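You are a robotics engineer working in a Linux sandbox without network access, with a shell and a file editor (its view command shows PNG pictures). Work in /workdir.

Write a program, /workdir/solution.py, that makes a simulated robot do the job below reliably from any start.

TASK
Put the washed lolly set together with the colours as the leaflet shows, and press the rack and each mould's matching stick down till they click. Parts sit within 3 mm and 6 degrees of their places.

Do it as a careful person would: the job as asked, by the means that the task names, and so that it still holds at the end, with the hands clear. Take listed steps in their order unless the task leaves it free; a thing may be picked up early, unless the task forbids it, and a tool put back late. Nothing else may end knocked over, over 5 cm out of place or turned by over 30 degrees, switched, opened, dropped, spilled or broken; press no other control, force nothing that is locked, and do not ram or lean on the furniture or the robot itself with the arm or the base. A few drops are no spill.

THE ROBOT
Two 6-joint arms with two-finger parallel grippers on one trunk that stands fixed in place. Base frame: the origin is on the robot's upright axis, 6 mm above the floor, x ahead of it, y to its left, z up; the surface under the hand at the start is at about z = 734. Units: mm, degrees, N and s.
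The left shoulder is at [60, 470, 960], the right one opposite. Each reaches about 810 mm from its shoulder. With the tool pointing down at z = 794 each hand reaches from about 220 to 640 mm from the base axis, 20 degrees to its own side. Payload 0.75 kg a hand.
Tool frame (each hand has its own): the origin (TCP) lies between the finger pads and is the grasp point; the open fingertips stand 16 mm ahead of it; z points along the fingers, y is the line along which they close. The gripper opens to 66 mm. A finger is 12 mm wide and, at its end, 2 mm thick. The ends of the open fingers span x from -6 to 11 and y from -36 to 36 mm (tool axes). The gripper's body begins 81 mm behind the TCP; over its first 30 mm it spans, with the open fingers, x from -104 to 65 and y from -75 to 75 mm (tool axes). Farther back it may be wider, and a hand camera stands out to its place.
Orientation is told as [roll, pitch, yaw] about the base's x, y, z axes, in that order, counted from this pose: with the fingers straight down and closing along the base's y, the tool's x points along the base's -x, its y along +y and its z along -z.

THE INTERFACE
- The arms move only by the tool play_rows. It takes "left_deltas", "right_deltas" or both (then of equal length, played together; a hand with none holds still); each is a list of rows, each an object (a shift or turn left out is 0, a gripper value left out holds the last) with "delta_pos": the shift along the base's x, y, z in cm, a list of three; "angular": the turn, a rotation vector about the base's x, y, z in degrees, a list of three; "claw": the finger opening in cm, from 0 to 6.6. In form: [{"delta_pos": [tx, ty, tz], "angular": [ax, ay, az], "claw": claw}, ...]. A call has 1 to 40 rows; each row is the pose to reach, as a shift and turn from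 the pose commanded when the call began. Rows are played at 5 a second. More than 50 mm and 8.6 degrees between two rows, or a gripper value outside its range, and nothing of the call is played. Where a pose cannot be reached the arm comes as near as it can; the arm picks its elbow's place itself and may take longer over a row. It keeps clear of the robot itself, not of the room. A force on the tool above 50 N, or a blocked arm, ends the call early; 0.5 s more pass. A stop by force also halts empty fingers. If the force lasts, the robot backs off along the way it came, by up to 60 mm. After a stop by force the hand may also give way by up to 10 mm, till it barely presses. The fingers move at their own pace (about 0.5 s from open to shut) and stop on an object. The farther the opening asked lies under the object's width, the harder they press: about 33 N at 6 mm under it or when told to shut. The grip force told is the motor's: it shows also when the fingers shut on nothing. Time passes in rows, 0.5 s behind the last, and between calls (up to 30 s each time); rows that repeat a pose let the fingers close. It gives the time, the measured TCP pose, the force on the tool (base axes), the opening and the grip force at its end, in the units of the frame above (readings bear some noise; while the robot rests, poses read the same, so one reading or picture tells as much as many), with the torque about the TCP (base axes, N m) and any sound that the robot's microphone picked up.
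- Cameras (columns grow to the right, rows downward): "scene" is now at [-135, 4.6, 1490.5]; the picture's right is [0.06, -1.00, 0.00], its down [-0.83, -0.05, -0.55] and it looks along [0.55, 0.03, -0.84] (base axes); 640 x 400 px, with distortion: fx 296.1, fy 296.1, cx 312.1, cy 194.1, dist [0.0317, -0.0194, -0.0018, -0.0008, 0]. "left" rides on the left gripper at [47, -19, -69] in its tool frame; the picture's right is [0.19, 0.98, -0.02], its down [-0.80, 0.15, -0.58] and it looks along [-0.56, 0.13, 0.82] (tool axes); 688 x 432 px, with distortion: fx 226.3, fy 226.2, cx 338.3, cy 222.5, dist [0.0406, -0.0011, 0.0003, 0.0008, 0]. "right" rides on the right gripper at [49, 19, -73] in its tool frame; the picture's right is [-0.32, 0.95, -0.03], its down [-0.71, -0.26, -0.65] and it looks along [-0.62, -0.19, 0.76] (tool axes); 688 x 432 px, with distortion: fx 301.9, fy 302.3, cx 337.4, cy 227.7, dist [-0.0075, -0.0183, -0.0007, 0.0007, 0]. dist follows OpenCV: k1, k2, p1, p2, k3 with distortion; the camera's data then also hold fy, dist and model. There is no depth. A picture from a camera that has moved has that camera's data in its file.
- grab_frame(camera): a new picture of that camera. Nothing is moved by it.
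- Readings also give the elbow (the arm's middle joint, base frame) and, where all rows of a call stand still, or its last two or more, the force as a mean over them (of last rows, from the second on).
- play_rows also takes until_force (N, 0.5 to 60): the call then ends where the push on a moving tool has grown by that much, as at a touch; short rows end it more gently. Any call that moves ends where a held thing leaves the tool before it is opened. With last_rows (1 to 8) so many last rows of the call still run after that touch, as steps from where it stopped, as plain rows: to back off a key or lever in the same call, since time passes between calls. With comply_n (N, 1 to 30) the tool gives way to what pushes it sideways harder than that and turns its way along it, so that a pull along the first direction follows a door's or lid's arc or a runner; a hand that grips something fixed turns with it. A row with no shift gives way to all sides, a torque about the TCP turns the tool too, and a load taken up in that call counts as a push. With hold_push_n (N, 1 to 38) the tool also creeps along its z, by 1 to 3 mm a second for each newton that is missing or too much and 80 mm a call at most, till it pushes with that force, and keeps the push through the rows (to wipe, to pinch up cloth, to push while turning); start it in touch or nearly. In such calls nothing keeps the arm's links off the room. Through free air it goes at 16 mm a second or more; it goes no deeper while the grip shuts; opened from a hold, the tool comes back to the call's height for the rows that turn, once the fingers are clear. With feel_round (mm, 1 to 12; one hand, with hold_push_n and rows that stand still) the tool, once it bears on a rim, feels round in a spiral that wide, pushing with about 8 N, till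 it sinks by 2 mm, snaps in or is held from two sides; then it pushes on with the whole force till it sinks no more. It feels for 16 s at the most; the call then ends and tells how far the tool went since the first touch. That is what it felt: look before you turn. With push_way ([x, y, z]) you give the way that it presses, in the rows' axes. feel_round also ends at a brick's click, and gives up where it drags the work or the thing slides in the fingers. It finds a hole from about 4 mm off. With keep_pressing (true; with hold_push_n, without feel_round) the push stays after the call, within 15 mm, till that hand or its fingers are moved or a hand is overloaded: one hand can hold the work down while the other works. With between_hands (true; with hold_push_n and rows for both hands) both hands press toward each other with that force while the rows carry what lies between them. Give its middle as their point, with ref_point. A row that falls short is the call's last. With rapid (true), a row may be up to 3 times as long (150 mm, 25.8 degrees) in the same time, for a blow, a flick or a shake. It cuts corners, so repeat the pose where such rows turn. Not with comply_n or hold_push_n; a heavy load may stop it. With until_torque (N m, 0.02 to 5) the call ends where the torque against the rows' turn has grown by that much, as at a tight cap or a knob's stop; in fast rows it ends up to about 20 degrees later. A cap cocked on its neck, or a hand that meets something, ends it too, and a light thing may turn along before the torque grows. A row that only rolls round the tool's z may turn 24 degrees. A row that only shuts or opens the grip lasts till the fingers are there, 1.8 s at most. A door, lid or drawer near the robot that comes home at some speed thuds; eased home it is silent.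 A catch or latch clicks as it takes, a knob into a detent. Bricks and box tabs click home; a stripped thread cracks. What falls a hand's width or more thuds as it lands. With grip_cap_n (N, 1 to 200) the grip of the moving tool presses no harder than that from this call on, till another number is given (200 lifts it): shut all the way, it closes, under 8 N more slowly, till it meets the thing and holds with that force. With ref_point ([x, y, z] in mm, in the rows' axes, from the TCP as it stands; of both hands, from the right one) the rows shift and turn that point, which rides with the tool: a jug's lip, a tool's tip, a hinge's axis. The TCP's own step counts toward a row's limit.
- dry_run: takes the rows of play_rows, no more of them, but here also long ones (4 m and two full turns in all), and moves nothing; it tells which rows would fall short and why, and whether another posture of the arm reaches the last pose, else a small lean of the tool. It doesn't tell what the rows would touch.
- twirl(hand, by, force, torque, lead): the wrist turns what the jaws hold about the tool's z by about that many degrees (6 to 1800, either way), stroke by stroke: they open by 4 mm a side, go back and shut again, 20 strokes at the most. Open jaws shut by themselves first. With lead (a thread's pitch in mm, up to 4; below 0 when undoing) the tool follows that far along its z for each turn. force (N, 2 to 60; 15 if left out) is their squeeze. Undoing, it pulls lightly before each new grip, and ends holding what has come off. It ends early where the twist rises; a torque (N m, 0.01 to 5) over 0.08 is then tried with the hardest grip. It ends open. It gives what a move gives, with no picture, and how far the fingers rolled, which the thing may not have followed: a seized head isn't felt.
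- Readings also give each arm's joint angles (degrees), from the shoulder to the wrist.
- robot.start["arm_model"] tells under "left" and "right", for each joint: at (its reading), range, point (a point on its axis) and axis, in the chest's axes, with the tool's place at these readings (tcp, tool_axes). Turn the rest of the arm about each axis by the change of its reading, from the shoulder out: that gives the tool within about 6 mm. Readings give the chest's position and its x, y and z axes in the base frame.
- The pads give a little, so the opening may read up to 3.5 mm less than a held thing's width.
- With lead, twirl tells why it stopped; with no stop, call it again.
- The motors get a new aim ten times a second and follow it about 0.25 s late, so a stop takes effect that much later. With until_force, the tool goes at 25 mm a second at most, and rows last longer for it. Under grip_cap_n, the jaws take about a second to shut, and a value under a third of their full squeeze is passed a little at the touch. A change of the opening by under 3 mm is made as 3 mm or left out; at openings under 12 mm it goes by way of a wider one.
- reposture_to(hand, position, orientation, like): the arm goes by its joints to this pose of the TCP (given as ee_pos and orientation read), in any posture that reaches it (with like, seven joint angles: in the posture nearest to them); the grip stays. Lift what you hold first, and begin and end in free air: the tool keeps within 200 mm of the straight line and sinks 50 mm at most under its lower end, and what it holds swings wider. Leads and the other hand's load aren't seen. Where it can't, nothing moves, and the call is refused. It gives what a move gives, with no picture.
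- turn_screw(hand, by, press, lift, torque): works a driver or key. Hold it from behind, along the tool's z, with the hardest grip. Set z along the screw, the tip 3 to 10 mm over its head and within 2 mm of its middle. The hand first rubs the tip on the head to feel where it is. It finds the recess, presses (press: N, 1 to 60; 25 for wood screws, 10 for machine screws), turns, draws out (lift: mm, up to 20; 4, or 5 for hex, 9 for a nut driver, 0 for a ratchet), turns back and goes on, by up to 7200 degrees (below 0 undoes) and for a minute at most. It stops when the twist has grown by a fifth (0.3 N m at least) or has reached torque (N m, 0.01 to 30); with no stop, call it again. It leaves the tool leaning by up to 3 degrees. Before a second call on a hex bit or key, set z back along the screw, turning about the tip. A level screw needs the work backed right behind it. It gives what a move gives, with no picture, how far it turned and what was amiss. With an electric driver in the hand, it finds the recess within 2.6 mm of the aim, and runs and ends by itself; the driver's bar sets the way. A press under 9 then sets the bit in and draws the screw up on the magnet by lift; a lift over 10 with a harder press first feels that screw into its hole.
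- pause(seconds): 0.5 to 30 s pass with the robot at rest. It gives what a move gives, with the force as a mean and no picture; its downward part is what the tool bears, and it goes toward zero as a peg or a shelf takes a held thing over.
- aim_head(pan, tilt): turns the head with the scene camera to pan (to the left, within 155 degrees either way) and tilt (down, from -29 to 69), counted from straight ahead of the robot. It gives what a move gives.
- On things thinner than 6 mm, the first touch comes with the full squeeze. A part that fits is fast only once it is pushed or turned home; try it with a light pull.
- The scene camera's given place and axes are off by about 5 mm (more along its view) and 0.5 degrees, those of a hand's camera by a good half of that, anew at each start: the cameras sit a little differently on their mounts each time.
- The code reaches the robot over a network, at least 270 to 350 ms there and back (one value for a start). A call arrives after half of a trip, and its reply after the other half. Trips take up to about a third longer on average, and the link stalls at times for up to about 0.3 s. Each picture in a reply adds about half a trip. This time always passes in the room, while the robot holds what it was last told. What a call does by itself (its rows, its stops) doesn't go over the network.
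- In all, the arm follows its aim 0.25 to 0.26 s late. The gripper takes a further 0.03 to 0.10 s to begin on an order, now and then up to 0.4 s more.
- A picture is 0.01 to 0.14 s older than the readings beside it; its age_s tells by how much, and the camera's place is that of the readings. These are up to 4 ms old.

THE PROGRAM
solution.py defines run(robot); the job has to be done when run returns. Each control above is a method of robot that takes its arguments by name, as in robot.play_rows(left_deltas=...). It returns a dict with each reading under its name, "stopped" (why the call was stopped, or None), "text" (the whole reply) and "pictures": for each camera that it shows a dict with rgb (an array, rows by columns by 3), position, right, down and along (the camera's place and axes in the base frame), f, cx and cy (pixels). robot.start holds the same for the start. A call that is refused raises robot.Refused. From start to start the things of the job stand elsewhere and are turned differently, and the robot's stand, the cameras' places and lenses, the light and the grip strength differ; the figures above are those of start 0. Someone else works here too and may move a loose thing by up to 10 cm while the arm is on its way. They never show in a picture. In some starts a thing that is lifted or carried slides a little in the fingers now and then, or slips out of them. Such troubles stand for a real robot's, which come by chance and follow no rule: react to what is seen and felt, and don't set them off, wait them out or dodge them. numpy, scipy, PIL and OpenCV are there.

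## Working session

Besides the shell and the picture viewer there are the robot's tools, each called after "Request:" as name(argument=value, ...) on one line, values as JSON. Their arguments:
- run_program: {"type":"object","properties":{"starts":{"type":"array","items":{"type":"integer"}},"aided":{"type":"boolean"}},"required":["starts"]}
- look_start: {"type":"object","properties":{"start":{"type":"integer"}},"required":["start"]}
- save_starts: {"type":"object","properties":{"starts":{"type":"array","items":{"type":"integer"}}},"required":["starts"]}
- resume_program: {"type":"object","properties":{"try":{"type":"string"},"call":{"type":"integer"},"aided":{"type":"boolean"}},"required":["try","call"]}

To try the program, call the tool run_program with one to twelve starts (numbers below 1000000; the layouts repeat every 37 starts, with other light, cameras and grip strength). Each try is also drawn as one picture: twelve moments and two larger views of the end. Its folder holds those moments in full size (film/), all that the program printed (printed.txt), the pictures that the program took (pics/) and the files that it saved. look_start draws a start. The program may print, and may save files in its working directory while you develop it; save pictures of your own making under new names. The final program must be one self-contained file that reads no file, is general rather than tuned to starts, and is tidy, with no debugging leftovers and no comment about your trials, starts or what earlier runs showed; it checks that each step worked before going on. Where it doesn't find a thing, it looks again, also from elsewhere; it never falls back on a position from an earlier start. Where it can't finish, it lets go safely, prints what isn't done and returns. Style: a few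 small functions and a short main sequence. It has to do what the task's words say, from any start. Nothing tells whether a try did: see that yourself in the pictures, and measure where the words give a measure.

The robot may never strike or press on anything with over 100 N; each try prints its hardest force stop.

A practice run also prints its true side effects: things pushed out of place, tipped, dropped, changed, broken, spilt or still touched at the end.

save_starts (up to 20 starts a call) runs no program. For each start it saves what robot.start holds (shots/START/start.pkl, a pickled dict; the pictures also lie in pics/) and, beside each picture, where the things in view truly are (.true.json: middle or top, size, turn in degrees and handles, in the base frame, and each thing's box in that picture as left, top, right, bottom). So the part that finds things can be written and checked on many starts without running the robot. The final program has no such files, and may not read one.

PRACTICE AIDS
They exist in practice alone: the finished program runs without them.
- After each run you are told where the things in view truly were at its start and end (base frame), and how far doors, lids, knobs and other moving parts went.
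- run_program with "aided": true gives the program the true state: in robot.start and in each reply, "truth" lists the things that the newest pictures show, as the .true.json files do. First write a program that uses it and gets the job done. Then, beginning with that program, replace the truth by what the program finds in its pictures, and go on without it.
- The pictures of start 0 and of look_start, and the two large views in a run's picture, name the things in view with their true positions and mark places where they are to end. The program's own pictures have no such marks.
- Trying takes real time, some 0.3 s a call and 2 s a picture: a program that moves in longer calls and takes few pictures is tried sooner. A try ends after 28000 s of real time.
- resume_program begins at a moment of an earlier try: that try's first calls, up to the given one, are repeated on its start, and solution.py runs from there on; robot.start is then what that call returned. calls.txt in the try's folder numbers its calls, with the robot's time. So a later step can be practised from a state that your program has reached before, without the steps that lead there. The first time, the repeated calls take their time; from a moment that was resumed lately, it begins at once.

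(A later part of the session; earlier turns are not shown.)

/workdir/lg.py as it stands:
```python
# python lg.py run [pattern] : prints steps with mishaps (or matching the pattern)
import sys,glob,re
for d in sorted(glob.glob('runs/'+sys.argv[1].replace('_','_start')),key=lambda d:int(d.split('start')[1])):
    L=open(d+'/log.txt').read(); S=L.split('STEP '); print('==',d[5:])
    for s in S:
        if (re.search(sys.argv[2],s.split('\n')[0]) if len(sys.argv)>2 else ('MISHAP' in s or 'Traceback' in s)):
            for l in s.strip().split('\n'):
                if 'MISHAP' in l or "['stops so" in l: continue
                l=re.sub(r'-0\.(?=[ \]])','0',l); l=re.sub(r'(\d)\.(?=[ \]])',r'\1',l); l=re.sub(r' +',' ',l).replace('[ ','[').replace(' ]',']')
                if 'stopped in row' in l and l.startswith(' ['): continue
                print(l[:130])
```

Request:
run_program(starts=[59,14,63,71,37,39,40,41,42,43])

```text
start 59: the program ran to its end; ended at 1494 s after 640 calls; force stops 0; side effects: none; picture: runs/033_start59/film.png
truly, at the start (base frame, mm): lolly stand middle [514.0, -10.0, 775.0], turned -169.0 degrees; blue lolly mould middle [563.0, 139.0, 775.0], turned 155.0 degrees; yellow lolly mould middle [495.0, 135.0, 775.0], turned 111.0 degrees; purple lolly mould middle [334.0, 226.0, 775.0], turned -55.0 degrees; green lolly mould middle [406.0, 130.0, 775.0], turned -23.0 degrees; red lolly mould middle [642.0, 194.0, 775.0], turned -43.0 degrees; orange lolly mould middle [285.0, 169.0, 775.0], turned 105.0 degrees; lolly rack middle [320.0, -44.0, 751.0], turned 95.0 degrees; blue lolly stick middle [618.0, -255.0, 759.0], turned 11.0 degrees; yellow lolly stick middle [326.0, -336.0, 759.0], turned -26.0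 degrees; purple lolly stick middle [307.0, -223.0, 760.0], turned -85.0 degrees; green lolly stick middle [516.0, -219.0, 759.0], turned -80.0 degrees; red lolly stick middle [633.0, -151.0, 757.0], turned 134.0 degrees; orange lolly stick middle [532.0, -141.0, 759.0], turned -151.0 degrees; stick block middle [464.0, -320.0, 754.0], turned -87.0 degrees; pump collar middle [409.0, 212.0, 753.0], turned 77.0 degrees
truly, at the end (base frame, mm): lolly stand middle [354.0, -9.0, 775.0], turned -92.0 degrees; blue lolly mould middle [324.0, 55.0, 784.0], turned 87.0 degrees; yellow lolly mould middle [322.0, -8.0, 784.0], turned 89.0 degrees; purple lolly mould middle [321.0, -71.0, 784.0], turned 89.0 degrees; green lolly mould middle [388.0, 53.0, 784.0], turned 89.0 degrees; red lolly mould middle [386.0, -11.0, 784.0], turned -91.0 degrees; orange lolly mould middle [386.0, -75.0, 784.0], turned -90.0 degrees; lolly rack middle [354.0, -9.0, 816.0], turned 89.0 degrees; blue lolly stick middle [324.0, 55.0, 812.0], turned 89.0 degrees; yellow lolly stick middle [322.0, -8.0, 812.0], turned -92.0 degrees; purple lolly stick middle [321.0, -71.0, 812.0], turned -91.0 degrees; green lolly stick middle [388.0, 53.0, 812.0], turned 90.0 degrees; red lolly stick middle [386.0, -11.0, 812.0], turned 87.0 degrees; orange lolly stick middle [386.0, -75.0, 812.0], turned -92.0 degrees; drip grid middle [323.0, 514.0, 749.0], turned -84.0 degrees; pump collar middle [374.0, 366.0, 753.0], turned 125.0 degrees
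MB 379 real 1857 cpu 265 mishaps 2 The lolly set is put together.

start 14: the program ran to its end; ended at 1434 s after 702 calls; force stops 0; side effects: none; picture: runs/033_start14/film.png
truly, at the start (base frame, mm): lolly stand middle [597.0, -67.0, 770.0], turned -92.0 degrees; purple lolly mould middle [359.0, 104.0, 770.0], turned 13.0 degrees; yellow lolly mould middle [584.0, 192.0, 770.0], turned 174.0 degrees; orange lolly mould middle [484.0, 256.0, 770.0], turned -23.0 degrees; green lolly mould middle [680.0, 188.0, 770.0], turned -69.0 degrees; blue lolly mould middle [414.0, 174.0, 770.0], turned 112.0 degrees; red lolly mould middle [542.0, 120.0, 770.0], turned -159.0 degrees; lolly rack middle [430.0, -60.0, 748.0], turned -104.0 degrees; purple lolly stick middle [412.0, -307.0, 783.0], turned -22.0 degrees; yellow lolly stick middle [476.0, 97.0, 755.0], turned -5.0 degrees; orange lolly stick middle [354.0, -184.0, 754.0], turned -168.0 degrees; green lolly stick middle [328.0, -329.0, 755.0], turned -48.0 degrees; blue lolly stick middle [667.0, -227.0, 755.0], turned -72.0 degrees; red lolly stick middle [663.0, -322.0, 755.0], turned 154.0 degrees; green pump head middle [371.0, 311.0, 745.0], turned -108.0 degrees; stick block middle [493.0, -280.0, 750.0], turned -99.0 degrees
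truly, at the end (base frame, mm): lolly stand middle [383.0, -21.0, 770.0], turned -92.0 degrees; purple lolly mould middle [355.0, 41.0, 778.0], turned -92.0 degrees; yellow lolly mould middle [353.0, -21.0, 778.0], turned 88.0 degrees; orange lolly mould middle [349.0, -80.0, 778.0], turned -93.0 degrees; green lolly mould middle [414.0, 39.0, 778.0], turned 87.0 degrees; blue lolly mould middle [412.0, -22.0, 778.0], turned -92.0 degrees; red lolly mould middle [409.0, -83.0, 778.0], turned 87.0 degrees; lolly rack middle [383.0, -21.0, 808.0], turned -92.0 degrees; purple lolly stick middle [355.0, 40.0, 805.0], turned -92.0 degrees; yellow lolly stick middle [353.0, -22.0, 806.0], turned -92.0 degrees; orange lolly stick middle [349.0, -79.0, 806.0], turned 87.0 degrees; green lolly stick middle [415.0, 40.0, 806.0], turned -93.0 degrees; blue lolly stick middle [412.0, -21.0, 806.0], turned -92.0 degrees; red lolly stick middle [409.0, -82.0, 805.0], turned 87.0 degrees; pump collar middle [452.0, 405.0, 750.0], turned 86.0 degrees; drip grid middle [405.0, 555.0, 745.0], turned -75.0 degrees
MB 350 real 1973 cpu 213 mishaps 0 The lolly set is put together.

start 63: the program ran to its end; ended at 1612 s after 773 calls; force stops 0; side effects: none; picture: runs/033_start63/film.png
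truly, at the start (base frame, mm): lolly stand middle [565.0, 9.0, 781.0], turned -14.0 degrees; yellow lolly mould middle [373.0, 327.0, 780.0], turned -8.0 degrees; green lolly mould middle [701.0, 193.0, 780.0], turned 167.0 degrees; red lolly mould middle [621.0, 192.0, 780.0], turned -142.0 degrees; purple lolly mould middle [485.0, 227.0, 780.0], turned 167.0 degrees; orange lolly mould middle [543.0, 207.0, 780.0], turned 81.0 degrees; blue lolly mould middle [405.0, 240.0, 780.0], turned 71.0 degrees; lolly rack middle [368.0, 18.0, 758.0], turned -102.0 degrees; yellow lolly stick middle [401.0, -329.0, 766.0], turned 64.0 degrees; green lolly stick middle [500.0, -141.0, 766.0], turned 46.0 degrees; red lolly stick middle [532.0, -298.0, 766.0], turned -35.0 degrees; purple lolly stick middle [243.0, -261.0, 766.0], turned -139.0 degrees; orange lolly stick middle [282.0, -159.0, 766.0], turned -62.0 degrees; blue lolly stick middle [596.0, -127.0, 766.0], turned -59.0 degrees; stick block middle [405.0, -233.0, 803.0], turned -103.0 degrees; crank grip middle [430.0, -400.0, 759.0], turned 105.0 degrees
truly, at the end (base frame, mm): lolly stand middle [359.0, 17.0, 781.0], turned -92.0 degrees; yellow lolly mould middle [330.0, 78.0, 788.0], turned -92.0 degrees; green lolly mould middle [329.0, 17.0, 788.0], turned 89.0 degrees; red lolly mould middle [327.0, -42.0, 788.0], turned 90.0 degrees; purple lolly mould middle [390.0, 77.0, 788.0], turned -90.0 degrees; orange lolly mould middle [389.0, 15.0, 788.0], turned -91.0 degrees; blue lolly mould middle [386.0, -42.0, 788.0], turned -91.0 degrees; lolly rack middle [359.0, 17.0, 818.0], turned 89.0 degrees; yellow lolly stick middle [330.0, 77.0, 816.0], turned -92.0 degrees; green lolly stick middle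 [329.0, 16.0, 816.0], turned -93.0 degrees; red lolly stick middle [327.0, -43.0, 816.0], turned 88.0 degrees; purple lolly stick middle [390.0, 76.0, 816.0], turned -91.0 degrees; orange lolly stick middle [389.0, 16.0, 816.0], turned -91.0 degrees; blue lolly stick middle [386.0, -42.0, 816.0], turned -90.0 degrees; vacuum flask middle [530.0, -452.0, 878.0], turned -127.0 degrees; drive plate middle [250.0, -454.0, 775.0], turned -104.0 degrees
MB 352 real 2180 cpu 275 mishaps 5 The lolly set is put together.

start 71: the program ran to its end; ended at 1417 s after 634 calls; force stops 0; side effects: none; picture: runs/033_start71/film.png
truly, at the start (base frame, mm): lolly stand middle [574.0, -64.0, 763.0], turned 153.0 degrees; purple lolly mould middle [375.0, 175.0, 763.0], turned -95.0 degrees; yellow lolly mould middle [481.0, 141.0, 763.0], turned 45.0 degrees; orange lolly mould middle [590.0, 149.0, 763.0], turned -84.0 degrees; green lolly mould middle [481.0, 61.0, 763.0], turned 51.0 degrees; blue lolly mould middle [366.0, 81.0, 763.0], turned -137.0 degrees; red lolly mould middle [397.0, 241.0, 763.0], turned 42.0 degrees; lolly rack middle [361.0, -81.0, 742.0], turned -109.0 degrees; purple lolly stick middle [691.0, -410.0, 749.0], turned 83.0 degrees; yellow lolly stick middle [294.0, -266.0, 749.0], turned -148.0 degrees; orange lolly stick middle [264.0, -338.0, 749.0], turned -85.0 degrees; green lolly stick middle [390.0, -375.0, 763.0], turned 113.0 degrees; blue lolly stick middle [449.0, -253.0, 755.0], turned -168.0 degrees; red lolly stick middle [565.0, -251.0, 749.0], turned -116.0 degrees; stick block middle [418.0, -324.0, 744.0], turned -103.0 degrees; green pump head middle [401.0, 302.0, 741.0], turned -83.0 degrees
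truly, at the end (base frame, mm): lolly stand middle [380.0, -40.0, 763.0], turned 90.0 degrees; purple lolly mould middle [353.0, 15.0, 770.0], turned -89.0 degrees; yellow lolly mould middle [353.0, -41.0, 770.0], turned -90.0 degrees; orange lolly mould middle [352.0, -97.0, 770.0], turned -90.0 degrees; green lolly mould middle [407.0, 15.0, 770.0], turned 90.0 degrees; blue lolly mould middle [409.0, -42.0, 770.0], turned -90.0 degrees; red lolly mould middle [408.0, -96.0, 770.0], turned -90.0 degrees; lolly rack middle [380.0, -40.0, 798.0], turned 90.0 degrees; purple lolly stick middle [353.0, 15.0, 796.0], turned 89.0 degrees; yellow lolly stick middle [353.0, -41.0, 796.0], turned -91.0 degrees; orange lolly stick middle [352.0, -97.0, 796.0], turned 89.0 degrees; green lolly stick middle [407.0, 14.0, 796.0], turned -90.0 degrees; blue lolly stick middle [409.0, -41.0, 797.0], turned -91.0 degrees; red lolly stick middle [408.0, -95.0, 796.0], turned 89.0 degrees; crank grip middle [369.0, -485.0, 744.0], turned 114.0 degrees; vacuum flask middle [585.0, -538.0, 863.0], turned -15.0 degrees
MB 352 real 1891 cpu 196 mishaps 1 The lolly set is put together.

start 37: the program ran to its end; ended at 1332 s after 589 calls; force stops 0; side effects: none; picture: runs/033_start37/film.png
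truly, at the start (base frame, mm): lolly stand middle [547.0, 100.0, 768.0], turned -96.0 degrees; yellow lolly mould middle [311.0, 297.0, 768.0], turned -173.0 degrees; green lolly mould middle [656.0, 428.0, 767.0], turned -172.0 degrees; red lolly mould middle [471.0, 339.0, 768.0], turned -12.0 degrees; purple lolly mould middle [407.0, 320.0, 768.0], turned -59.0 degrees; orange lolly mould middle [551.0, 264.0, 768.0], turned -140.0 degrees; blue lolly mould middle [632.0, 346.0, 768.0], turned -94.0 degrees; lolly rack middle [372.0, 148.0, 746.0], turned 99.0 degrees; yellow lolly stick middle [312.0, -110.0, 754.0], turned 40.0 degrees; green lolly stick middle [596.0, -132.0, 754.0], turned -40.0 degrees; red lolly stick middle [532.0, -94.0, 780.0], turned 54.0 degrees; purple lolly stick middle [604.0, -202.0, 753.0], turned -152.0 degrees; orange lolly stick middle [472.0, -191.0, 768.0], turned -6.0 degrees; blue lolly stick middle [344.0, -187.0, 754.0], turned -125.0 degrees; pump collar middle [400.0, 430.0, 750.0], turned 91.0 degrees; pump barrel middle [567.0, 517.0, 789.0], turned -117.0 degrees
truly, at the end (base frame, mm): lolly stand middle [354.0, 56.0, 768.0], turned -97.0 degrees; yellow lolly mould middle [331.0, 117.0, 776.0], turned 84.0 degrees; green lolly mould middle [326.0, 58.0, 776.0], turned 83.0 degrees; red lolly mould middle [319.0, 1.0, 776.0], turned 85.0 degrees; purple lolly mould middle [389.0, 111.0, 776.0], turned 85.0 degrees; orange lolly mould middle [383.0, 52.0, 776.0], turned 83.0 degrees; blue lolly mould middle [376.0, -6.0, 776.0], turned 83.0 degrees; lolly rack middle [354.0, 56.0, 805.0], turned 83.0 degrees; yellow lolly stick middle [331.0, 117.0, 802.0], turned -97.0 degrees; green lolly stick middle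 [326.0, 58.0, 803.0], turned -97.0 degrees; red lolly stick middle [319.0, 1.0, 802.0], turned 84.0 degrees; purple lolly stick middle [389.0, 111.0, 802.0], turned -97.0 degrees; orange lolly stick middle [383.0, 51.0, 802.0], turned 83.0 degrees; blue lolly stick middle [376.0, -6.0, 802.0], turned -98.0 degrees; pump collar middle [400.0, 430.0, 750.0], turned 91.0 degrees; green pump head middle [311.0, 550.0, 744.0], turned -112.0 degrees
MB 350 real 1946 cpu 253 mishaps 1 The lolly set is put together.

start 39: the program ran to its end; ended at 1231 s after 562 calls; force stops 0; side effects: none; picture: runs/033_start39/film.png
truly, at the start (base frame, mm): lolly stand middle [528.0, 185.0, 781.0], turned -95.0 degrees; purple lolly mould middle [563.0, 482.0, 781.0], turned 98.0 degrees; yellow lolly mould middle [364.0, 415.0, 781.0], turned -86.0 degrees; green lolly mould middle [443.0, 407.0, 781.0], turned 84.0 degrees; red lolly mould middle [547.0, 369.0, 781.0], turned -17.0 degrees; orange lolly mould middle [364.0, 310.0, 781.0], turned 50.0 degrees; blue lolly mould middle [470.0, 494.0, 781.0], turned 20.0 degrees; lolly rack middle [352.0, 153.0, 760.0], turned -77.0 degrees; purple lolly stick middle [653.0, -79.0, 767.0], turned 70.0 degrees; yellow lolly stick middle [333.0, -108.0, 767.0], turned -91.0 degrees; green lolly stick middle [322.0, -4.0, 767.0], turned -143.0 degrees; red lolly stick middle [571.0, 29.0, 767.0], turned -168.0 degrees; orange lolly stick middle [489.0, -93.0, 793.0], turned 104.0 degrees; blue lolly stick middle [485.0, 33.0, 767.0], turned 95.0 degrees; stick block middle [484.0, -56.0, 762.0], turned -83.0 degrees; green pump head middle [288.0, 501.0, 759.0], turned -81.0 degrees
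truly, at the end (base frame, mm): lolly stand middle [360.0, 136.0, 781.0], turned -96.0 degrees; purple lolly mould middle [337.0, 193.0, 788.0], turned -96.0 degrees; yellow lolly mould middle [332.0, 138.0, 788.0], turned -96.0 degrees; green lolly mould middle [328.0, 85.0, 788.0], turned 84.0 degrees; red lolly mould middle [393.0, 189.0, 788.0], turned 82.0 degrees; orange lolly mould middle [387.0, 134.0, 788.0], turned 84.0 degrees; blue lolly mould middle [381.0, 79.0, 788.0], turned -96.0 degrees; lolly rack middle [360.0, 136.0, 816.0], turned 84.0 degrees; purple lolly stick middle [337.0, 194.0, 814.0], turned 84.0 degrees; yellow lolly stick middle [332.0, 139.0, 813.0], turned 84.0 degrees; green lolly stick middle [328.0, 85.0, 813.0], turned 85.0 degrees; red lolly stick middle [393.0, 189.0, 813.0], turned 83.0 degrees; orange lolly stick middle [387.0, 134.0, 813.0], turned 83.0 degrees; blue lolly stick middle [381.0, 80.0, 813.0], turned -95.0 degrees; pump collar middle [368.0, 526.0, 764.0], turned 102.0 degrees; green pump head middle [288.0, 501.0, 759.0], turned -81.0 degrees
MB 350 real 1812 cpu 207 mishaps 0 The lolly set is put together.

start 40: the program ran to its end; ended at 1311 s after 553 calls; force stops 0; side effects: none; picture: runs/033_start40/film.png
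truly, at the start (base frame, mm): lolly stand middle [531.0, 26.0, 776.0], turned -79.0 degrees; purple lolly mould middle [495.0, 187.0, 776.0], turned -145.0 degrees; yellow lolly mould middle [302.0, 145.0, 776.0], turned -46.0 degrees; green lolly mould middle [372.0, 286.0, 776.0], turned -112.0 degrees; red lolly mould middle [527.0, 266.0, 776.0], turned 131.0 degrees; orange lolly mould middle [361.0, 225.0, 776.0], turned 1.0 degrees; blue lolly mould middle [255.0, 264.0, 776.0], turned -68.0 degrees; lolly rack middle [358.0, -2.0, 754.0], turned -72.0 degrees; purple lolly stick middle [442.0, -303.0, 776.0], turned 19.0 degrees; yellow lolly stick middle [648.0, -189.0, 761.0], turned 20.0 degrees; green lolly stick middle [328.0, -168.0, 761.0], turned -179.0 degrees; red lolly stick middle [558.0, -139.0, 761.0], turned -109.0 degrees; orange lolly stick middle [359.0, -298.0, 761.0], turned 163.0 degrees; blue lolly stick middle [627.0, -278.0, 761.0], turned -56.0 degrees; stick block middle [490.0, -234.0, 756.0], turned -80.0 degrees; pump collar middle [318.0, 337.0, 756.0], turned 74.0 degrees
truly, at the end (base frame, mm): lolly stand middle [351.0, 25.0, 776.0], turned -89.0 degrees; purple lolly mould middle [321.0, 85.0, 784.0], turned -87.0 degrees; yellow lolly mould middle [321.0, 23.0, 784.0], turned -88.0 degrees; green lolly mould middle [323.0, -37.0, 784.0], turned 93.0 degrees; red lolly mould middle [380.0, 85.0, 784.0], turned -89.0 degrees; orange lolly mould middle [382.0, 24.0, 784.0], turned 92.0 degrees; blue lolly mould middle [382.0, -37.0, 784.0], turned 91.0 degrees; lolly rack middle [351.0, 25.0, 814.0], turned -89.0 degrees; purple lolly stick middle [321.0, 85.0, 812.0], turned 91.0 degrees; yellow lolly stick middle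 [321.0, 23.0, 812.0], turned 90.0 degrees; green lolly stick middle [323.0, -37.0, 812.0], turned -89.0 degrees; red lolly stick middle [380.0, 85.0, 812.0], turned 90.0 degrees; orange lolly stick middle [382.0, 24.0, 812.0], turned -89.0 degrees; blue lolly stick middle [382.0, -37.0, 812.0], turned -89.0 degrees; pump collar middle [371.0, 406.0, 756.0], turned 63.0 degrees; pump barrel middle [511.0, 435.0, 795.0], turned -75.0 degrees
MB 351 real 1782 cpu 254 mishaps 0 The lolly set is put together.

start 41: the program ran to its end; ended at 1418 s after 617 calls; force stops 0; side effects: none; picture: runs/033_start41/film.png
truly, at the start (base frame, mm): lolly stand middle [622.0, 51.0, 775.0], turned -91.0 degrees; purple lolly mould middle [587.0, 230.0, 774.0], turned -159.0 degrees; yellow lolly mould middle [733.0, 261.0, 774.0], turned 115.0 degrees; red lolly mould middle [350.0, 137.0, 774.0], turned -121.0 degrees; blue lolly mould middle [401.0, 274.0, 774.0], turned -22.0 degrees; orange lolly mould middle [505.0, 103.0, 774.0], turned -57.0 degrees; green lolly mould middle [470.0, 246.0, 774.0], turned -109.0 degrees; lolly rack middle [409.0, -74.0, 754.0], turned 83.0 degrees; purple lolly stick middle [588.0, -334.0, 761.0], turned -155.0 degrees; yellow lolly stick middle [574.0, -108.0, 761.0], turned 77.0 degrees; red lolly stick middle [630.0, -227.0, 761.0], turned -23.0 degrees; blue lolly stick middle [288.0, -192.0, 761.0], turned 66.0 degrees; orange lolly stick middle [534.0, -171.0, 761.0], turned 79.0 degrees; green lolly stick middle [361.0, -372.0, 760.0], turned 29.0 degrees; green pump head middle [379.0, 361.0, 752.0], turned -94.0 degrees; pump collar middle [473.0, 359.0, 757.0], turned 96.0 degrees
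truly, at the end (base frame, mm): lolly stand middle [382.0, -36.0, 775.0], turned -90.0 degrees; purple lolly mould middle [353.0, 19.0, 782.0], turned 90.0 degrees; yellow lolly mould middle [353.0, -37.0, 782.0], turned 90.0 degrees; red lolly mould middle [353.0, -93.0, 782.0], turned -90.0 degrees; blue lolly mould middle [410.0, 19.0, 782.0], turned 90.0 degrees; orange lolly mould middle [410.0, -37.0, 782.0], turned -90.0 degrees; green lolly mould middle [410.0, -94.0, 782.0], turned 92.0 degrees; lolly rack middle [382.0, -36.0, 810.0], turned 90.0 degrees; purple lolly stick middle [353.0, 19.0, 808.0], turned -90.0 degrees; yellow lolly stick middle [353.0, -37.0, 808.0], turned 90.0 degrees; red lolly stick middle [353.0, -93.0, 808.0], turned -90.0 degrees; blue lolly stick middle [410.0, 19.0, 808.0], turned 90.0 degrees; orange lolly stick middle [410.0, -36.0, 808.0], turned 91.0 degrees; green lolly stick middle [410.0, -94.0, 808.0], turned -90.0 degrees; crank grip middle [394.0, -452.0, 755.0], turned 101.0 degrees; drive plate middle [309.0, -542.0, 767.0], turned -145.0 degrees
MB 352 real 1931 cpu 196 mishaps 0 The lolly set is put together.

start 42: the program ran to its end; ended at 1181 s after 536 calls; force stops 0; side effects: none; picture: runs/033_start42/film.png
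truly, at the start (base frame, mm): lolly stand middle [501.0, 62.0, 773.0], turned -86.0 degrees; orange lolly mould middle [379.0, 282.0, 772.0], turned 23.0 degrees; blue lolly mould middle [533.0, 335.0, 772.0], turned 113.0 degrees; green lolly mould middle [601.0, 232.0, 772.0], turned -88.0 degrees; purple lolly mould middle [634.0, 140.0, 772.0], turned 80.0 degrees; yellow lolly mould middle [720.0, 300.0, 772.0], turned 110.0 degrees; red lolly mould middle [458.0, 233.0, 772.0], turned 119.0 degrees; lolly rack middle [330.0, 70.0, 750.0], turned -95.0 degrees; orange lolly stick middle [460.0, -229.0, 775.0], turned 48.0 degrees; blue lolly stick middle [430.0, -123.0, 785.0], turned 108.0 degrees; green lolly stick middle [621.0, -139.0, 757.0], turned 155.0 degrees; purple lolly stick middle [368.0, -80.0, 757.0], turned 107.0 degrees; yellow lolly stick middle [294.0, -97.0, 757.0], turned 137.0 degrees; red lolly stick middle [506.0, -81.0, 757.0], turned 72.0 degrees; stick block middle [428.0, -164.0, 752.0], turned -93.0 degrees; pump collar middle [399.0, 401.0, 752.0], turned 105.0 degrees
truly, at the end (base frame, mm): lolly stand middle [353.0, 99.0, 773.0], turned -88.0 degrees; orange lolly mould middle [322.0, 160.0, 780.0], turned -88.0 degrees; blue lolly mould middle [322.0, 98.0, 780.0], turned 93.0 degrees; green lolly mould middle [325.0, 37.0, 780.0], turned -89.0 degrees; purple lolly mould middle [383.0, 161.0, 780.0], turned -89.0 degrees; yellow lolly mould middle [384.0, 100.0, 780.0], turned 90.0 degrees; red lolly mould middle [385.0, 40.0, 780.0], turned -89.0 degrees; lolly rack middle [353.0, 99.0, 811.0], turned -89.0 degrees; orange lolly stick middle [322.0, 160.0, 808.0], turned 91.0 degrees; blue lolly stick middle [322.0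, 98.0, 808.0], turned 91.0 degrees; green lolly stick middle [325.0, 37.0, 808.0], turned 92.0 degrees; purple lolly stick middle [383.0, 161.0, 808.0], turned 92.0 degrees; yellow lolly stick middle [384.0, 100.0, 808.0], turned 92.0 degrees; red lolly stick middle [385.0, 40.0, 808.0], turned 92.0 degrees; drive plate middle [327.0, -464.0, 765.0], turned -51.0 degrees; green pump head middle [344.0, 447.0, 747.0], turned -83.0 degrees
MB 352 real 1459 cpu 204 mishaps 0 The lolly set is put together.

start 43: the program ran to its end; ended at 1285 s after 563 calls; force stops 0; side effects: none; picture: runs/033_start43/film.png
truly, at the start (base frame, mm): lolly stand middle [558.0, -49.0, 776.0], turned -95.0 degrees; red lolly mould middle [607.0, 102.0, 776.0], turned 0.0 degrees; yellow lolly mould middle [470.0, 182.0, 776.0], turned 3.0 degrees; purple lolly mould middle [559.0, 279.0, 776.0], turned 153.0 degrees; blue lolly mould middle [351.0, 214.0, 776.0], turned -38.0 degrees; green lolly mould middle [556.0, 173.0, 776.0], turned -23.0 degrees; orange lolly mould middle [654.0, 190.0, 776.0], turned 174.0 degrees; lolly rack middle [382.0, 7.0, 752.0], turned -94.0 degrees; red lolly stick middle [260.0, -218.0, 760.0], turned -4.0 degrees; yellow lolly stick middle [422.0, -155.0, 760.0], turned 68.0 degrees; purple lolly stick middle [319.0, -267.0, 790.0], turned 179.0 degrees; blue lolly stick middle [541.0, -303.0, 760.0], turned 167.0 degrees; green lolly stick middle [383.0, -330.0, 760.0], turned -102.0 degrees; orange lolly stick middle [550.0, -232.0, 760.0], turned 142.0 degrees; stick block middle [407.0, -244.0, 754.0], turned -103.0 degrees; pump collar middle [470.0, 329.0, 754.0], turned 50.0 degrees
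truly, at the end (base frame, mm): lolly stand middle [371.0, -2.0, 776.0], turned -91.0 degrees; red lolly mould middle [340.0, 63.0, 784.0], turned -90.0 degrees; yellow lolly mould middle [339.0, -1.0, 784.0], turned -90.0 degrees; purple lolly mould middle [339.0, -66.0, 784.0], turned 89.0 degrees; blue lolly mould middle [404.0, 61.0, 784.0], turned 89.0 degrees; green lolly mould middle [403.0, -4.0, 784.0], turned -88.0 degrees; orange lolly mould middle [401.0, -66.0, 784.0], turned 88.0 degrees; lolly rack middle [371.0, -2.0, 816.0], turned -91.0 degrees; red lolly stick middle [340.0, 63.0, 813.0], turned -92.0 degrees; yellow lolly stick middle [339.0, -1.0, 813.0], turned 88.0 degrees; purple lolly stick middle [339.0, -66.0, 813.0], turned -91.0 degrees; blue lolly stick middle [404.0, 61.0, 813.0], turned -91.0 degrees; green lolly stick middle [403.0, -4.0, 813.0], turned -91.0 degrees; orange lolly stick middle [401.0, -66.0, 813.0], turned -92.0 degrees; vacuum flask middle [564.0, -481.0, 871.0], turned 176.0 degrees; crank grip middle [312.0, -429.0, 754.0], turned 122.0 degrees
MB 353 real 1703 cpu 230 mishaps 0 The lolly set is put together.
```

```bash
cd /workdir && python lg.py '033_*' | grep -v '^ push' | cut -c1-110 | grep -v '^ see .* \(0\.[89][0-9]*\|1\.0\) \['
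```

```text
== 033_start14
== 033_start37
seat_rack rack 100 197.5
 pick rack left 10.7 10 [0 0 -1 380.8 51.6 758.4]
 see rack 1 0.55 [-9.7 6.9 0 0 0 1.6] 102
the rack is not where it was
 search rack [367.2 150.8 763.4] 3 0.98 [0 0 1 373.4 83.1 733.4] 110
 pick rack left 10.2 73 [0 0 -1 357 181.9 758.3]
 shut left rack 7.0 6.8 0 [0 0.2 0.3 0 0.1 -0.3] 118 273.6
 rack [-0.6 -1.1 1.8 -0.4 0.6 -0.3] [6.2 -0.6 6.4]
== 033_start39
== 033_start40
== 033_start41
== 033_start42
== 033_start43
== 033_start59
seat_rack rack 119 248.3
 pick rack right 10.0 32 [-0.1 0 -1 335.2 -146.7 761.3]
 shut right rack 7.6 7.5 0 [0.9 0.5 -0.3 0.1 0 0] 126 293.7
 ROUTE right 0.11 127
 see rack 2 0.55 [0.7 0 -0.1 1.1 1.6 0.4] 131
 see rack 2 0.6 [0.3 6.6 -3.4 -1.9 -1 -0.7] 137
the rack is not where it was
 search rack [510.8 -2.5 877.3] 3 0.96 [0 0 1 510.1 -3.1 864.4] 146
 rack [0.7 0.5 1.5 -0.1 -0.4 -0.4] [3.4 4.2 5.5]
put_in blue mould 337 800.3
 pick blue mould left 13.7 41 [0.2 -0.1 -1 561.8 147.5 816.4]
 shut left blue mould 33.6 36.3 0 [2.7 0.2 -0.6 -0.2 0.5 0] 345 819.7
the left arm stopped: stopped in row 8 (left hand): the held thing left the tool; the commanded pose is now th
 search blue mould [322.1 62.7 816.6] 3 0.6 [0 0 1 322.4 61.7 745.9] 362
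SEATED blue mould [-0.1 -0.5 0.7 0.9 -0.5 0.1] 362 862.2
== 033_start63
seat_rack rack 102 199.6
 pick rack left 11.5 74 [-0.1 0 -1 395 119.8 769.7]
 shut left rack 6.9 7.0 0 [-0.6 -0.8 -0.5 -0.1 0 -0.2] 109 244.4
 rack [-3.8 1.4 13.6 -0.1 1.7 0.7] [9.1 -11.6 17]
 rack [-3.7 2.1 13 -0.1 1.2 0.5] [-12.1 12.7 8.5]
 rack [-3.1 3.1 14.6 0.8 1.5 -0.1] [9.9 -11.5 4.1]
 rack [-4.9 2.7 13.5 0.3 1.3 0.4] [-14.9 14.7 7.1]
 rack [-4.4 3.2 13.4 -0.1 1.5 0.1] [6.2 -9.2 12.3]
the rack doesn't go onto the pegs
 rack [-3.2 1.2 12.4 -0.2 1.1 0.6] [9.3 -10.4 16.6]
 rack [-3.3 1.8 13 -0.1 1.3 0.5] [6.8 -5.1 14.4]
 rack [-1.1 2.1 13.7 0.4 1.3 -0.6] [11.2 -12.3 4.1]
 rack [-6.2 2.4 12.3 -0.2 1 0.2] [-14.6 14.9 7.5]
 rack [-3.8 2.3 13.4 0.6 1.1 -0.6] [-0.8 -0.9 2.6]
the rack doesn't go onto the pegs
 rack [-4.1 -0.8 12.7 -0.1 1.1 0.5] [9.3 -9.3 15.9]
 rack [-3.7 -0.3 13.6 -0.1 1.6 0.5] [-7.8 10.6 9.2]
 rack [-3.4 0.2 13 -0.1 1.2 0.1] [1.6 -2.3 11.6]
 rack [-5.7 1.9 12.6 0.2 0.7 0.2] [-4.8 5 7.8]
 rack [-5 1.1 13.2 0.7 0.7 -0.2] [14.9 -16.2 3.6]
the rack doesn't go onto the pegs
 rack [-3.6 1.2 12.6 -0.1 1 0.7] [0.4 -0.7 10.6]
 rack [-4.5 3 13.6 0 1.6 0.7] [8.8 -8.2 14.9]
 rack [-1.8 1.7 13.9 0.5 1.4 -0.5] [7.2 -7.6 0.4]
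 rack [-5.9 2.6 12.9 0.5 0.9 0] [-15.5 13.9 6.1]
 rack [-6.1 2.5 13.5 -0.1 1.6 0] [8.9 -10.4 12.6]
the rack doesn't go onto the pegs
 rack [-4.5 0 13 -0.1 1.4 0.8] [7.1 -5.9 13.1]
 rack [-4.2 2.6 13.3 0.1 1.4 0.1] [1.5 -0.7 9.4]
 rack [-2.6 0.8 13.5 0.3 1.5 -0.3] [15.1 -14.6 1.2]
 rack [-6.2 2.1 13 0.3 1.2 0.1] [-15.6 14 6.2]
 rack [-6.5 2.2 13 -0.1 1.3 0.3] [10.8 -11.6 13.5]
the rack doesn't go onto the pegs
 meet 10.2 35 [-0.6 -0.3 0.7]
 shut right rack 6.9 7.0 0 [-0.3 0.1 -1.1 0.2 0.1 0.1] 278 467.9
 rack [0.4 1.1 1.5 0.1 -0.1 -0.2] [3.8 2.8 3.4]
== 033_start71
put_in red stick 437 986.7
 pick red stick right 28.5 183 [0.3 0.4 -0.9 583.5 -264.2 764.1]
 see red stick 1 0.79 [0 -0.1 -0.2 -0.1 -0.1 0.1] 441
 shut right red stick 6.1 7.3 0 [0.6 -0.6 -1.2 0.3 0.1 0.3] 443 1003.5
 meet 16.2 6 [0.1 0.7 0.7]
 ROUTE right 0.4 444
 see red stick 2 0.59 [-0.4 0.9 -0.4 -0.6 -0.8 -11.6] 449
the red stick is not where it was
 search red stick [412.7 -1.1 923.2] 3 0.9 [0.1 0.7 0.7 412 -1.1 921.5] 457
 meet 16.0 1134 [-0.7 0.7 0.4]
 shut left red stick 9.9 11.2 0 [-1 0.3 0.6 -0.1 0.1 -0.3] 465 1059.0
 ROUTE left 0.4 467
 [487 t1105.1] None ['heard: snap']
 pressed True [2.6 1.3 1.1 0.7 -0.1 0] [9.1 -10 5.3]
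SEATED red stick [1.1 -0.5 0.9 0.7 -0.3 -0.1] 492 1110.2
```

View /workdir/runs/033_start71/film.png

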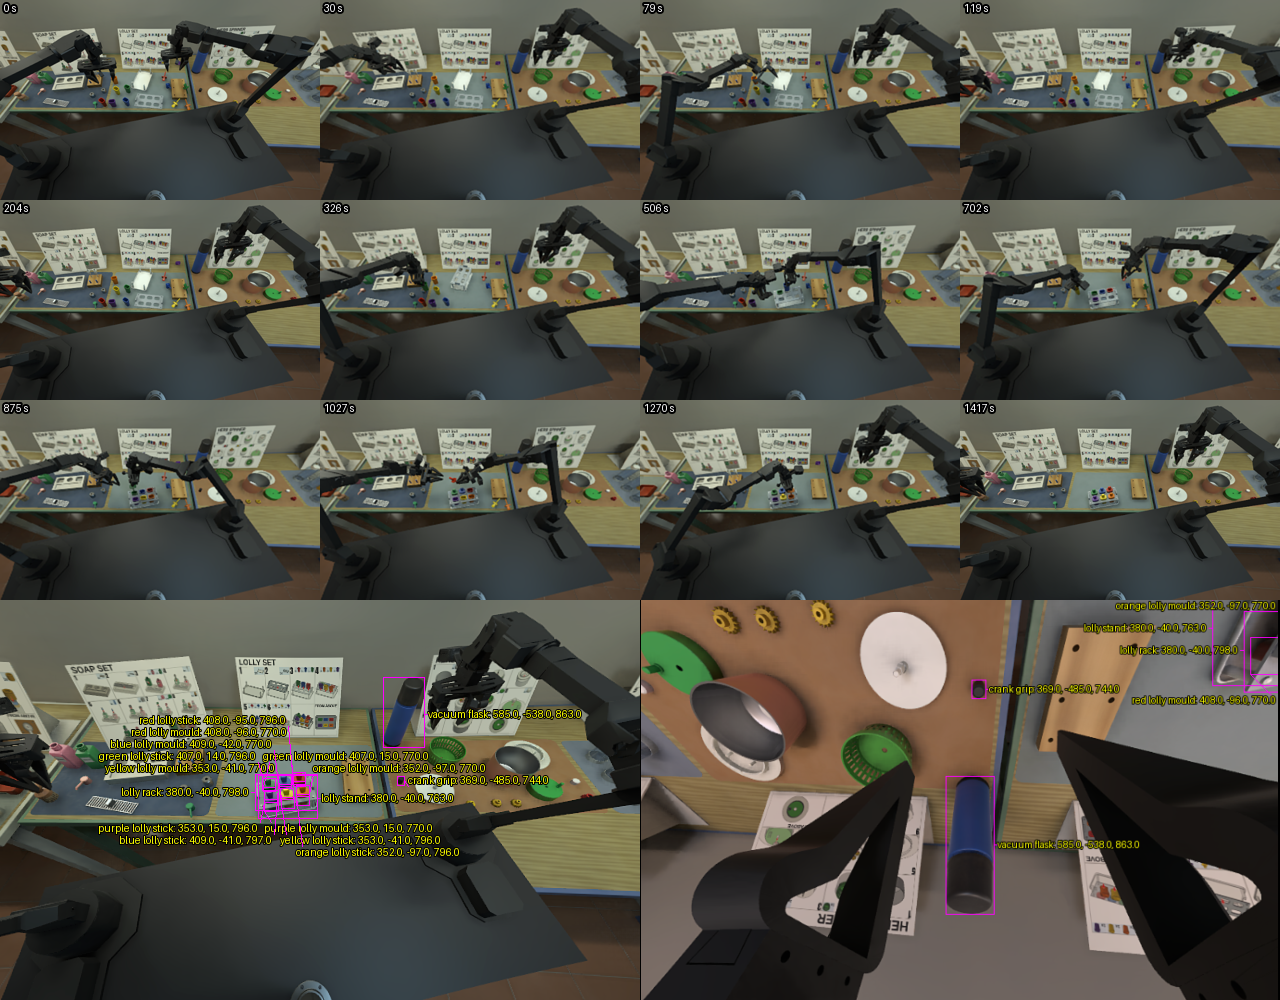

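```bash
cd /workdir && python lg.py 033_63 seat_rack | grep -v "^ rack" | awk '/see stand/{print; getline; print; next} /^the|meet/{print}' | cut -c1-100; python cj.py 033_63 112 130; python cj.py 033_63 145 162; ls runs/033_start63/see*stand.pkl | tr '\n' ' ' | sed 's/runs.033_start63.//g'
```

```text
 see stand 2 0.84 [0.3 1.3 0 0 0 0] 114
 see rack 2 0.98 [-0.1 0.4 -0.3 -0.2 -0.2 0.1] 114
 see stand 2 0.84 [0.8 2.3 0 0 0 1] 122
 see rack 2 0.99 [-0.1 -0.1 -0.4 -0.1 -0.2 -0.1] 122
the rack doesn't go onto the pegs
 see stand 2 0.9 [-2.4 1 0 0 0 0.3] 148
 see rack 2 0.97 [-0.1 -0.1 -0.6 -0.2 -0.2 -0.2] 148
 see stand 2 0.9 [0.3 0.4 0 0 0 0] 152
 see rack 2 0.96 [0.1 0.3 -0.1 0 -0.1 -0.1] 152
the rack doesn't go onto the pegs
 see stand 2 0.92 [-3 0.1 0 0 0 0.2] 180
 see rack 2 0.97 [0.1 0.3 0 -0.1 -0.1 -0.3] 180
 see stand 2 0.9 [2.6 -0.3 0 0 0 0] 188
 see rack 2 0.97 [0 0.4 -0.3 0 0 -0.1] 188
the rack doesn't go onto the pegs
 see stand 2 0.87 [-3.6 1.6 0 0 0 -0.2] 212
 see rack 2 0.98 [-0.2 0 -1.3 -0.1 -0.2 0] 212
 see stand 2 0.85 [0.3 0.1 0 0 0 0.3] 218
 see rack 2 0.97 [0 0 0.6 0.1 0 -0.1] 218
the rack doesn't go onto the pegs
 see stand 2 0.88 [-3.8 2 0 0 0 0.2] 243
 see rack 2 0.98 [0.2 0.4 -0.7 -0.1 -0.2 -0.2] 243
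 see stand 2 0.88 [0.2 0 0 0 0 0.1] 246
 see rack 2 0.97 [-0.3 0.3 0.3 0 -0.1 0] 246
the rack doesn't go onto the pegs
 meet 10.2 35 [-0.6 -0.3 0.7]
 see stand 2 0.95 [-4.2 -1.3 0 0 0 -1.4] 284
 see rack 2 0.93 [0.2 2 -1 0 0.1 0.2] 284
 see stand 2 0.94 [-0.2 0.1 0 0 0 0] 287
 see rack 2 0.94 [-0.3 0.1 -0.2 -0.1 0 0] 287
112 r 20 p [ 509 -116  915] q [ 25.4  33.1  82.2  54.3  52.  -40.1] trail [-0.   0.4  0.5 -0.7  0.2  1. ] F [-11  -5   1] 66.0
115 l 4 p [464  35 844] q [ 46.5  56.3  40.1   1.9  79.8 118.4] trail [ 0.   3.2  0.4  0.1 -0.2 -0. ] F [ 18 -18  -1] 6.9
116 l 2 p [463  31 849] q [ 46.8  56.3  39.2   2.   80.2 118.3] trail [-0.   3.2  0.5  0.1  0.2  0. ] F [ 2 -2 -4] 6.9
117 l 2 p [464  34 849] q [ 46.5  56.   39.9   2.3  80.2 118. ] trail [ 0.1  2.9  1.2  0.2 -0.7 -0.1] F [ 0 -1 -5] 6.9
118 l 2 p [463  36 842] q [ 46.3  56.   41.1   2.5  79.2 117.9] trail [ 0.   2.9  1.1  0.3 -0.6 -0.1] F [ 18 -19  -2] 6.9
119 l 2 p [466  34 847] q [ 46.3  55.9  40.5   2.2  79.1 117.9] trail [-0.4  2.8  1.7  0.5 -0.8 -0.3] F [-4  4 -6] 6.9
120 l 2 p [463  33 847] q [ 46.5  55.9  40.3   2.3  79.6 118. ] trail [-0.3  2.8  1.5  0.2 -1.  -0.3] F [-3  4 -6] 6.9
123 l 3 p [461  30 844] q [ 47.   57.   38.9   2.   80.6 119.6] trail [-0.3  0.3  1.1  0.4 -0.2 -0.4] F [-2  3  1] 6.9
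124 l 2 p [463  28 840] q [ 47.   57.4  38.8   2.   79.4 119.6] trail [-0.3  0.6  1.   0.4 -0.6 -0.4] F [ 7 -7  3] 6.9
125 l 2 p [460  30 840] q [ 47.1  57.4  38.5   2.   80.9 119.7] trail [-0.2  0.7  1.3  0.4 -0.5 -0.5] F [-12  13  -2] 6.9
126 l 2 p [461  29 844] q [ 47.1  57.5  37.8   1.9  81.1 120. ] trail [ 0.   0.7  0.9  0.4  0.2 -0.3] F [-15  16  -1] 6.9
127 l 7 p [464  26 839] q [ 47.   56.7  40.3   2.   77.4 119.9] trail [ 0.1 -0.1 -0.6  0.1  0.2  0.3] F [  9 -12  17] 6.9
130 l 6 p [464  26 839] q [ 46.7  56.7  40.4   2.9  77.4 119.2] trail [-0.1 -0.1 -0.7 -0.1  0.4  0.2] F [-12  13   8] 6.9
145 l 4 p [462  32 857] q [ 45.7  54.   42.2   5.3  78.4 117.6] trail [-0.1  3.3 -0.1  0.1  0.2 -0.3] F [ 14 -14  -2] 6.9
146 r 3 p [ 508 -118  919] q [ 25.   32.4  83.1  55.6  51.9 -41.9] trail [ 0.2  2.8 -0.6 -0.5  0.2  0.7] F [11  6 -2] 66.0
149 l 4 p [462  28 846] q [ 45.9  55.2  42.2   5.4  77.1 118.2] trail [-0.3  0.4  1.1  0.2  0.1 -0.1] F [-12  13   0] 6.9
150 l 2 p [463  28 844] q [ 45.9  55.5  41.9   5.1  77.  118. ] trail [-0.3  0.6  1.   0.3  0.2 -0.1] F [-15  16   0] 6.9
153 l 2 p [462  27 840] q [ 46.   55.7  42.4   5.2  76.3 118. ] trail [-0.2  0.7  0.3  0.1 -0.2 -0.3] F [ 5 -5  3] 6.9
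154 l 2 p [462  28 839] q [ 46.   55.6  42.6   5.2  76.3 118. ] trail [-0.2  0.6  0.6  0.4 -0.1 -0.3] F [-14  15   0] 6.9
155 l 2 p [463  28 839] q [ 46.   55.7  42.5   5.1  76.2 118. ] trail [-0.2  0.6  1.6  0.4 -0.3 -0.4] F [-9  9  0] 6.9
156 l 2 p [464  28 840] q [ 45.9  55.7  42.4   5.1  76.1 118.1] trail [-0.1  0.6  1.9  0.2 -1.2 -0.4] F [-9  9 -2] 6.9
157 l 2 p [464  26 845] q [ 46.1  55.6  41.5   5.1  76.9 118.3] trail [-0.2  0.6  1.1  0.4 -0.5 -0.2] F [-13  14   0] 6.9
158 l 2 p [463  27 844] q [ 46.1  55.8  41.5   5.2  77.2 118.3] trail [ 0.1  0.7 -0.1  0.2 -0.2  0.1] F [ 3 -3  3] 6.9
159 l 7 p [465  25 838] q [ 46.   55.9  42.4   5.2  75.3 118.1] trail [ 0.1  0.1 -1.3  0.1  1.1  0.4] F [  9 -10  17] 6.9
162 l 6 p [465  25 838] q [ 45.9  55.4  43.3   5.6  74.4 117.6] trail [-0.  -0.3 -0.5 -0.3  0.3  0.5] F [ 7 -5 14] 6.9
see114stand.pkl see122stand.pkl see148stand.pkl see152stand.pkl see180stand.pkl see188stand.pkl see212stand.pkl see218stand.pkl see243stand.pkl see246stand.pkl see284stand.pkl see287stand.pkl 
```

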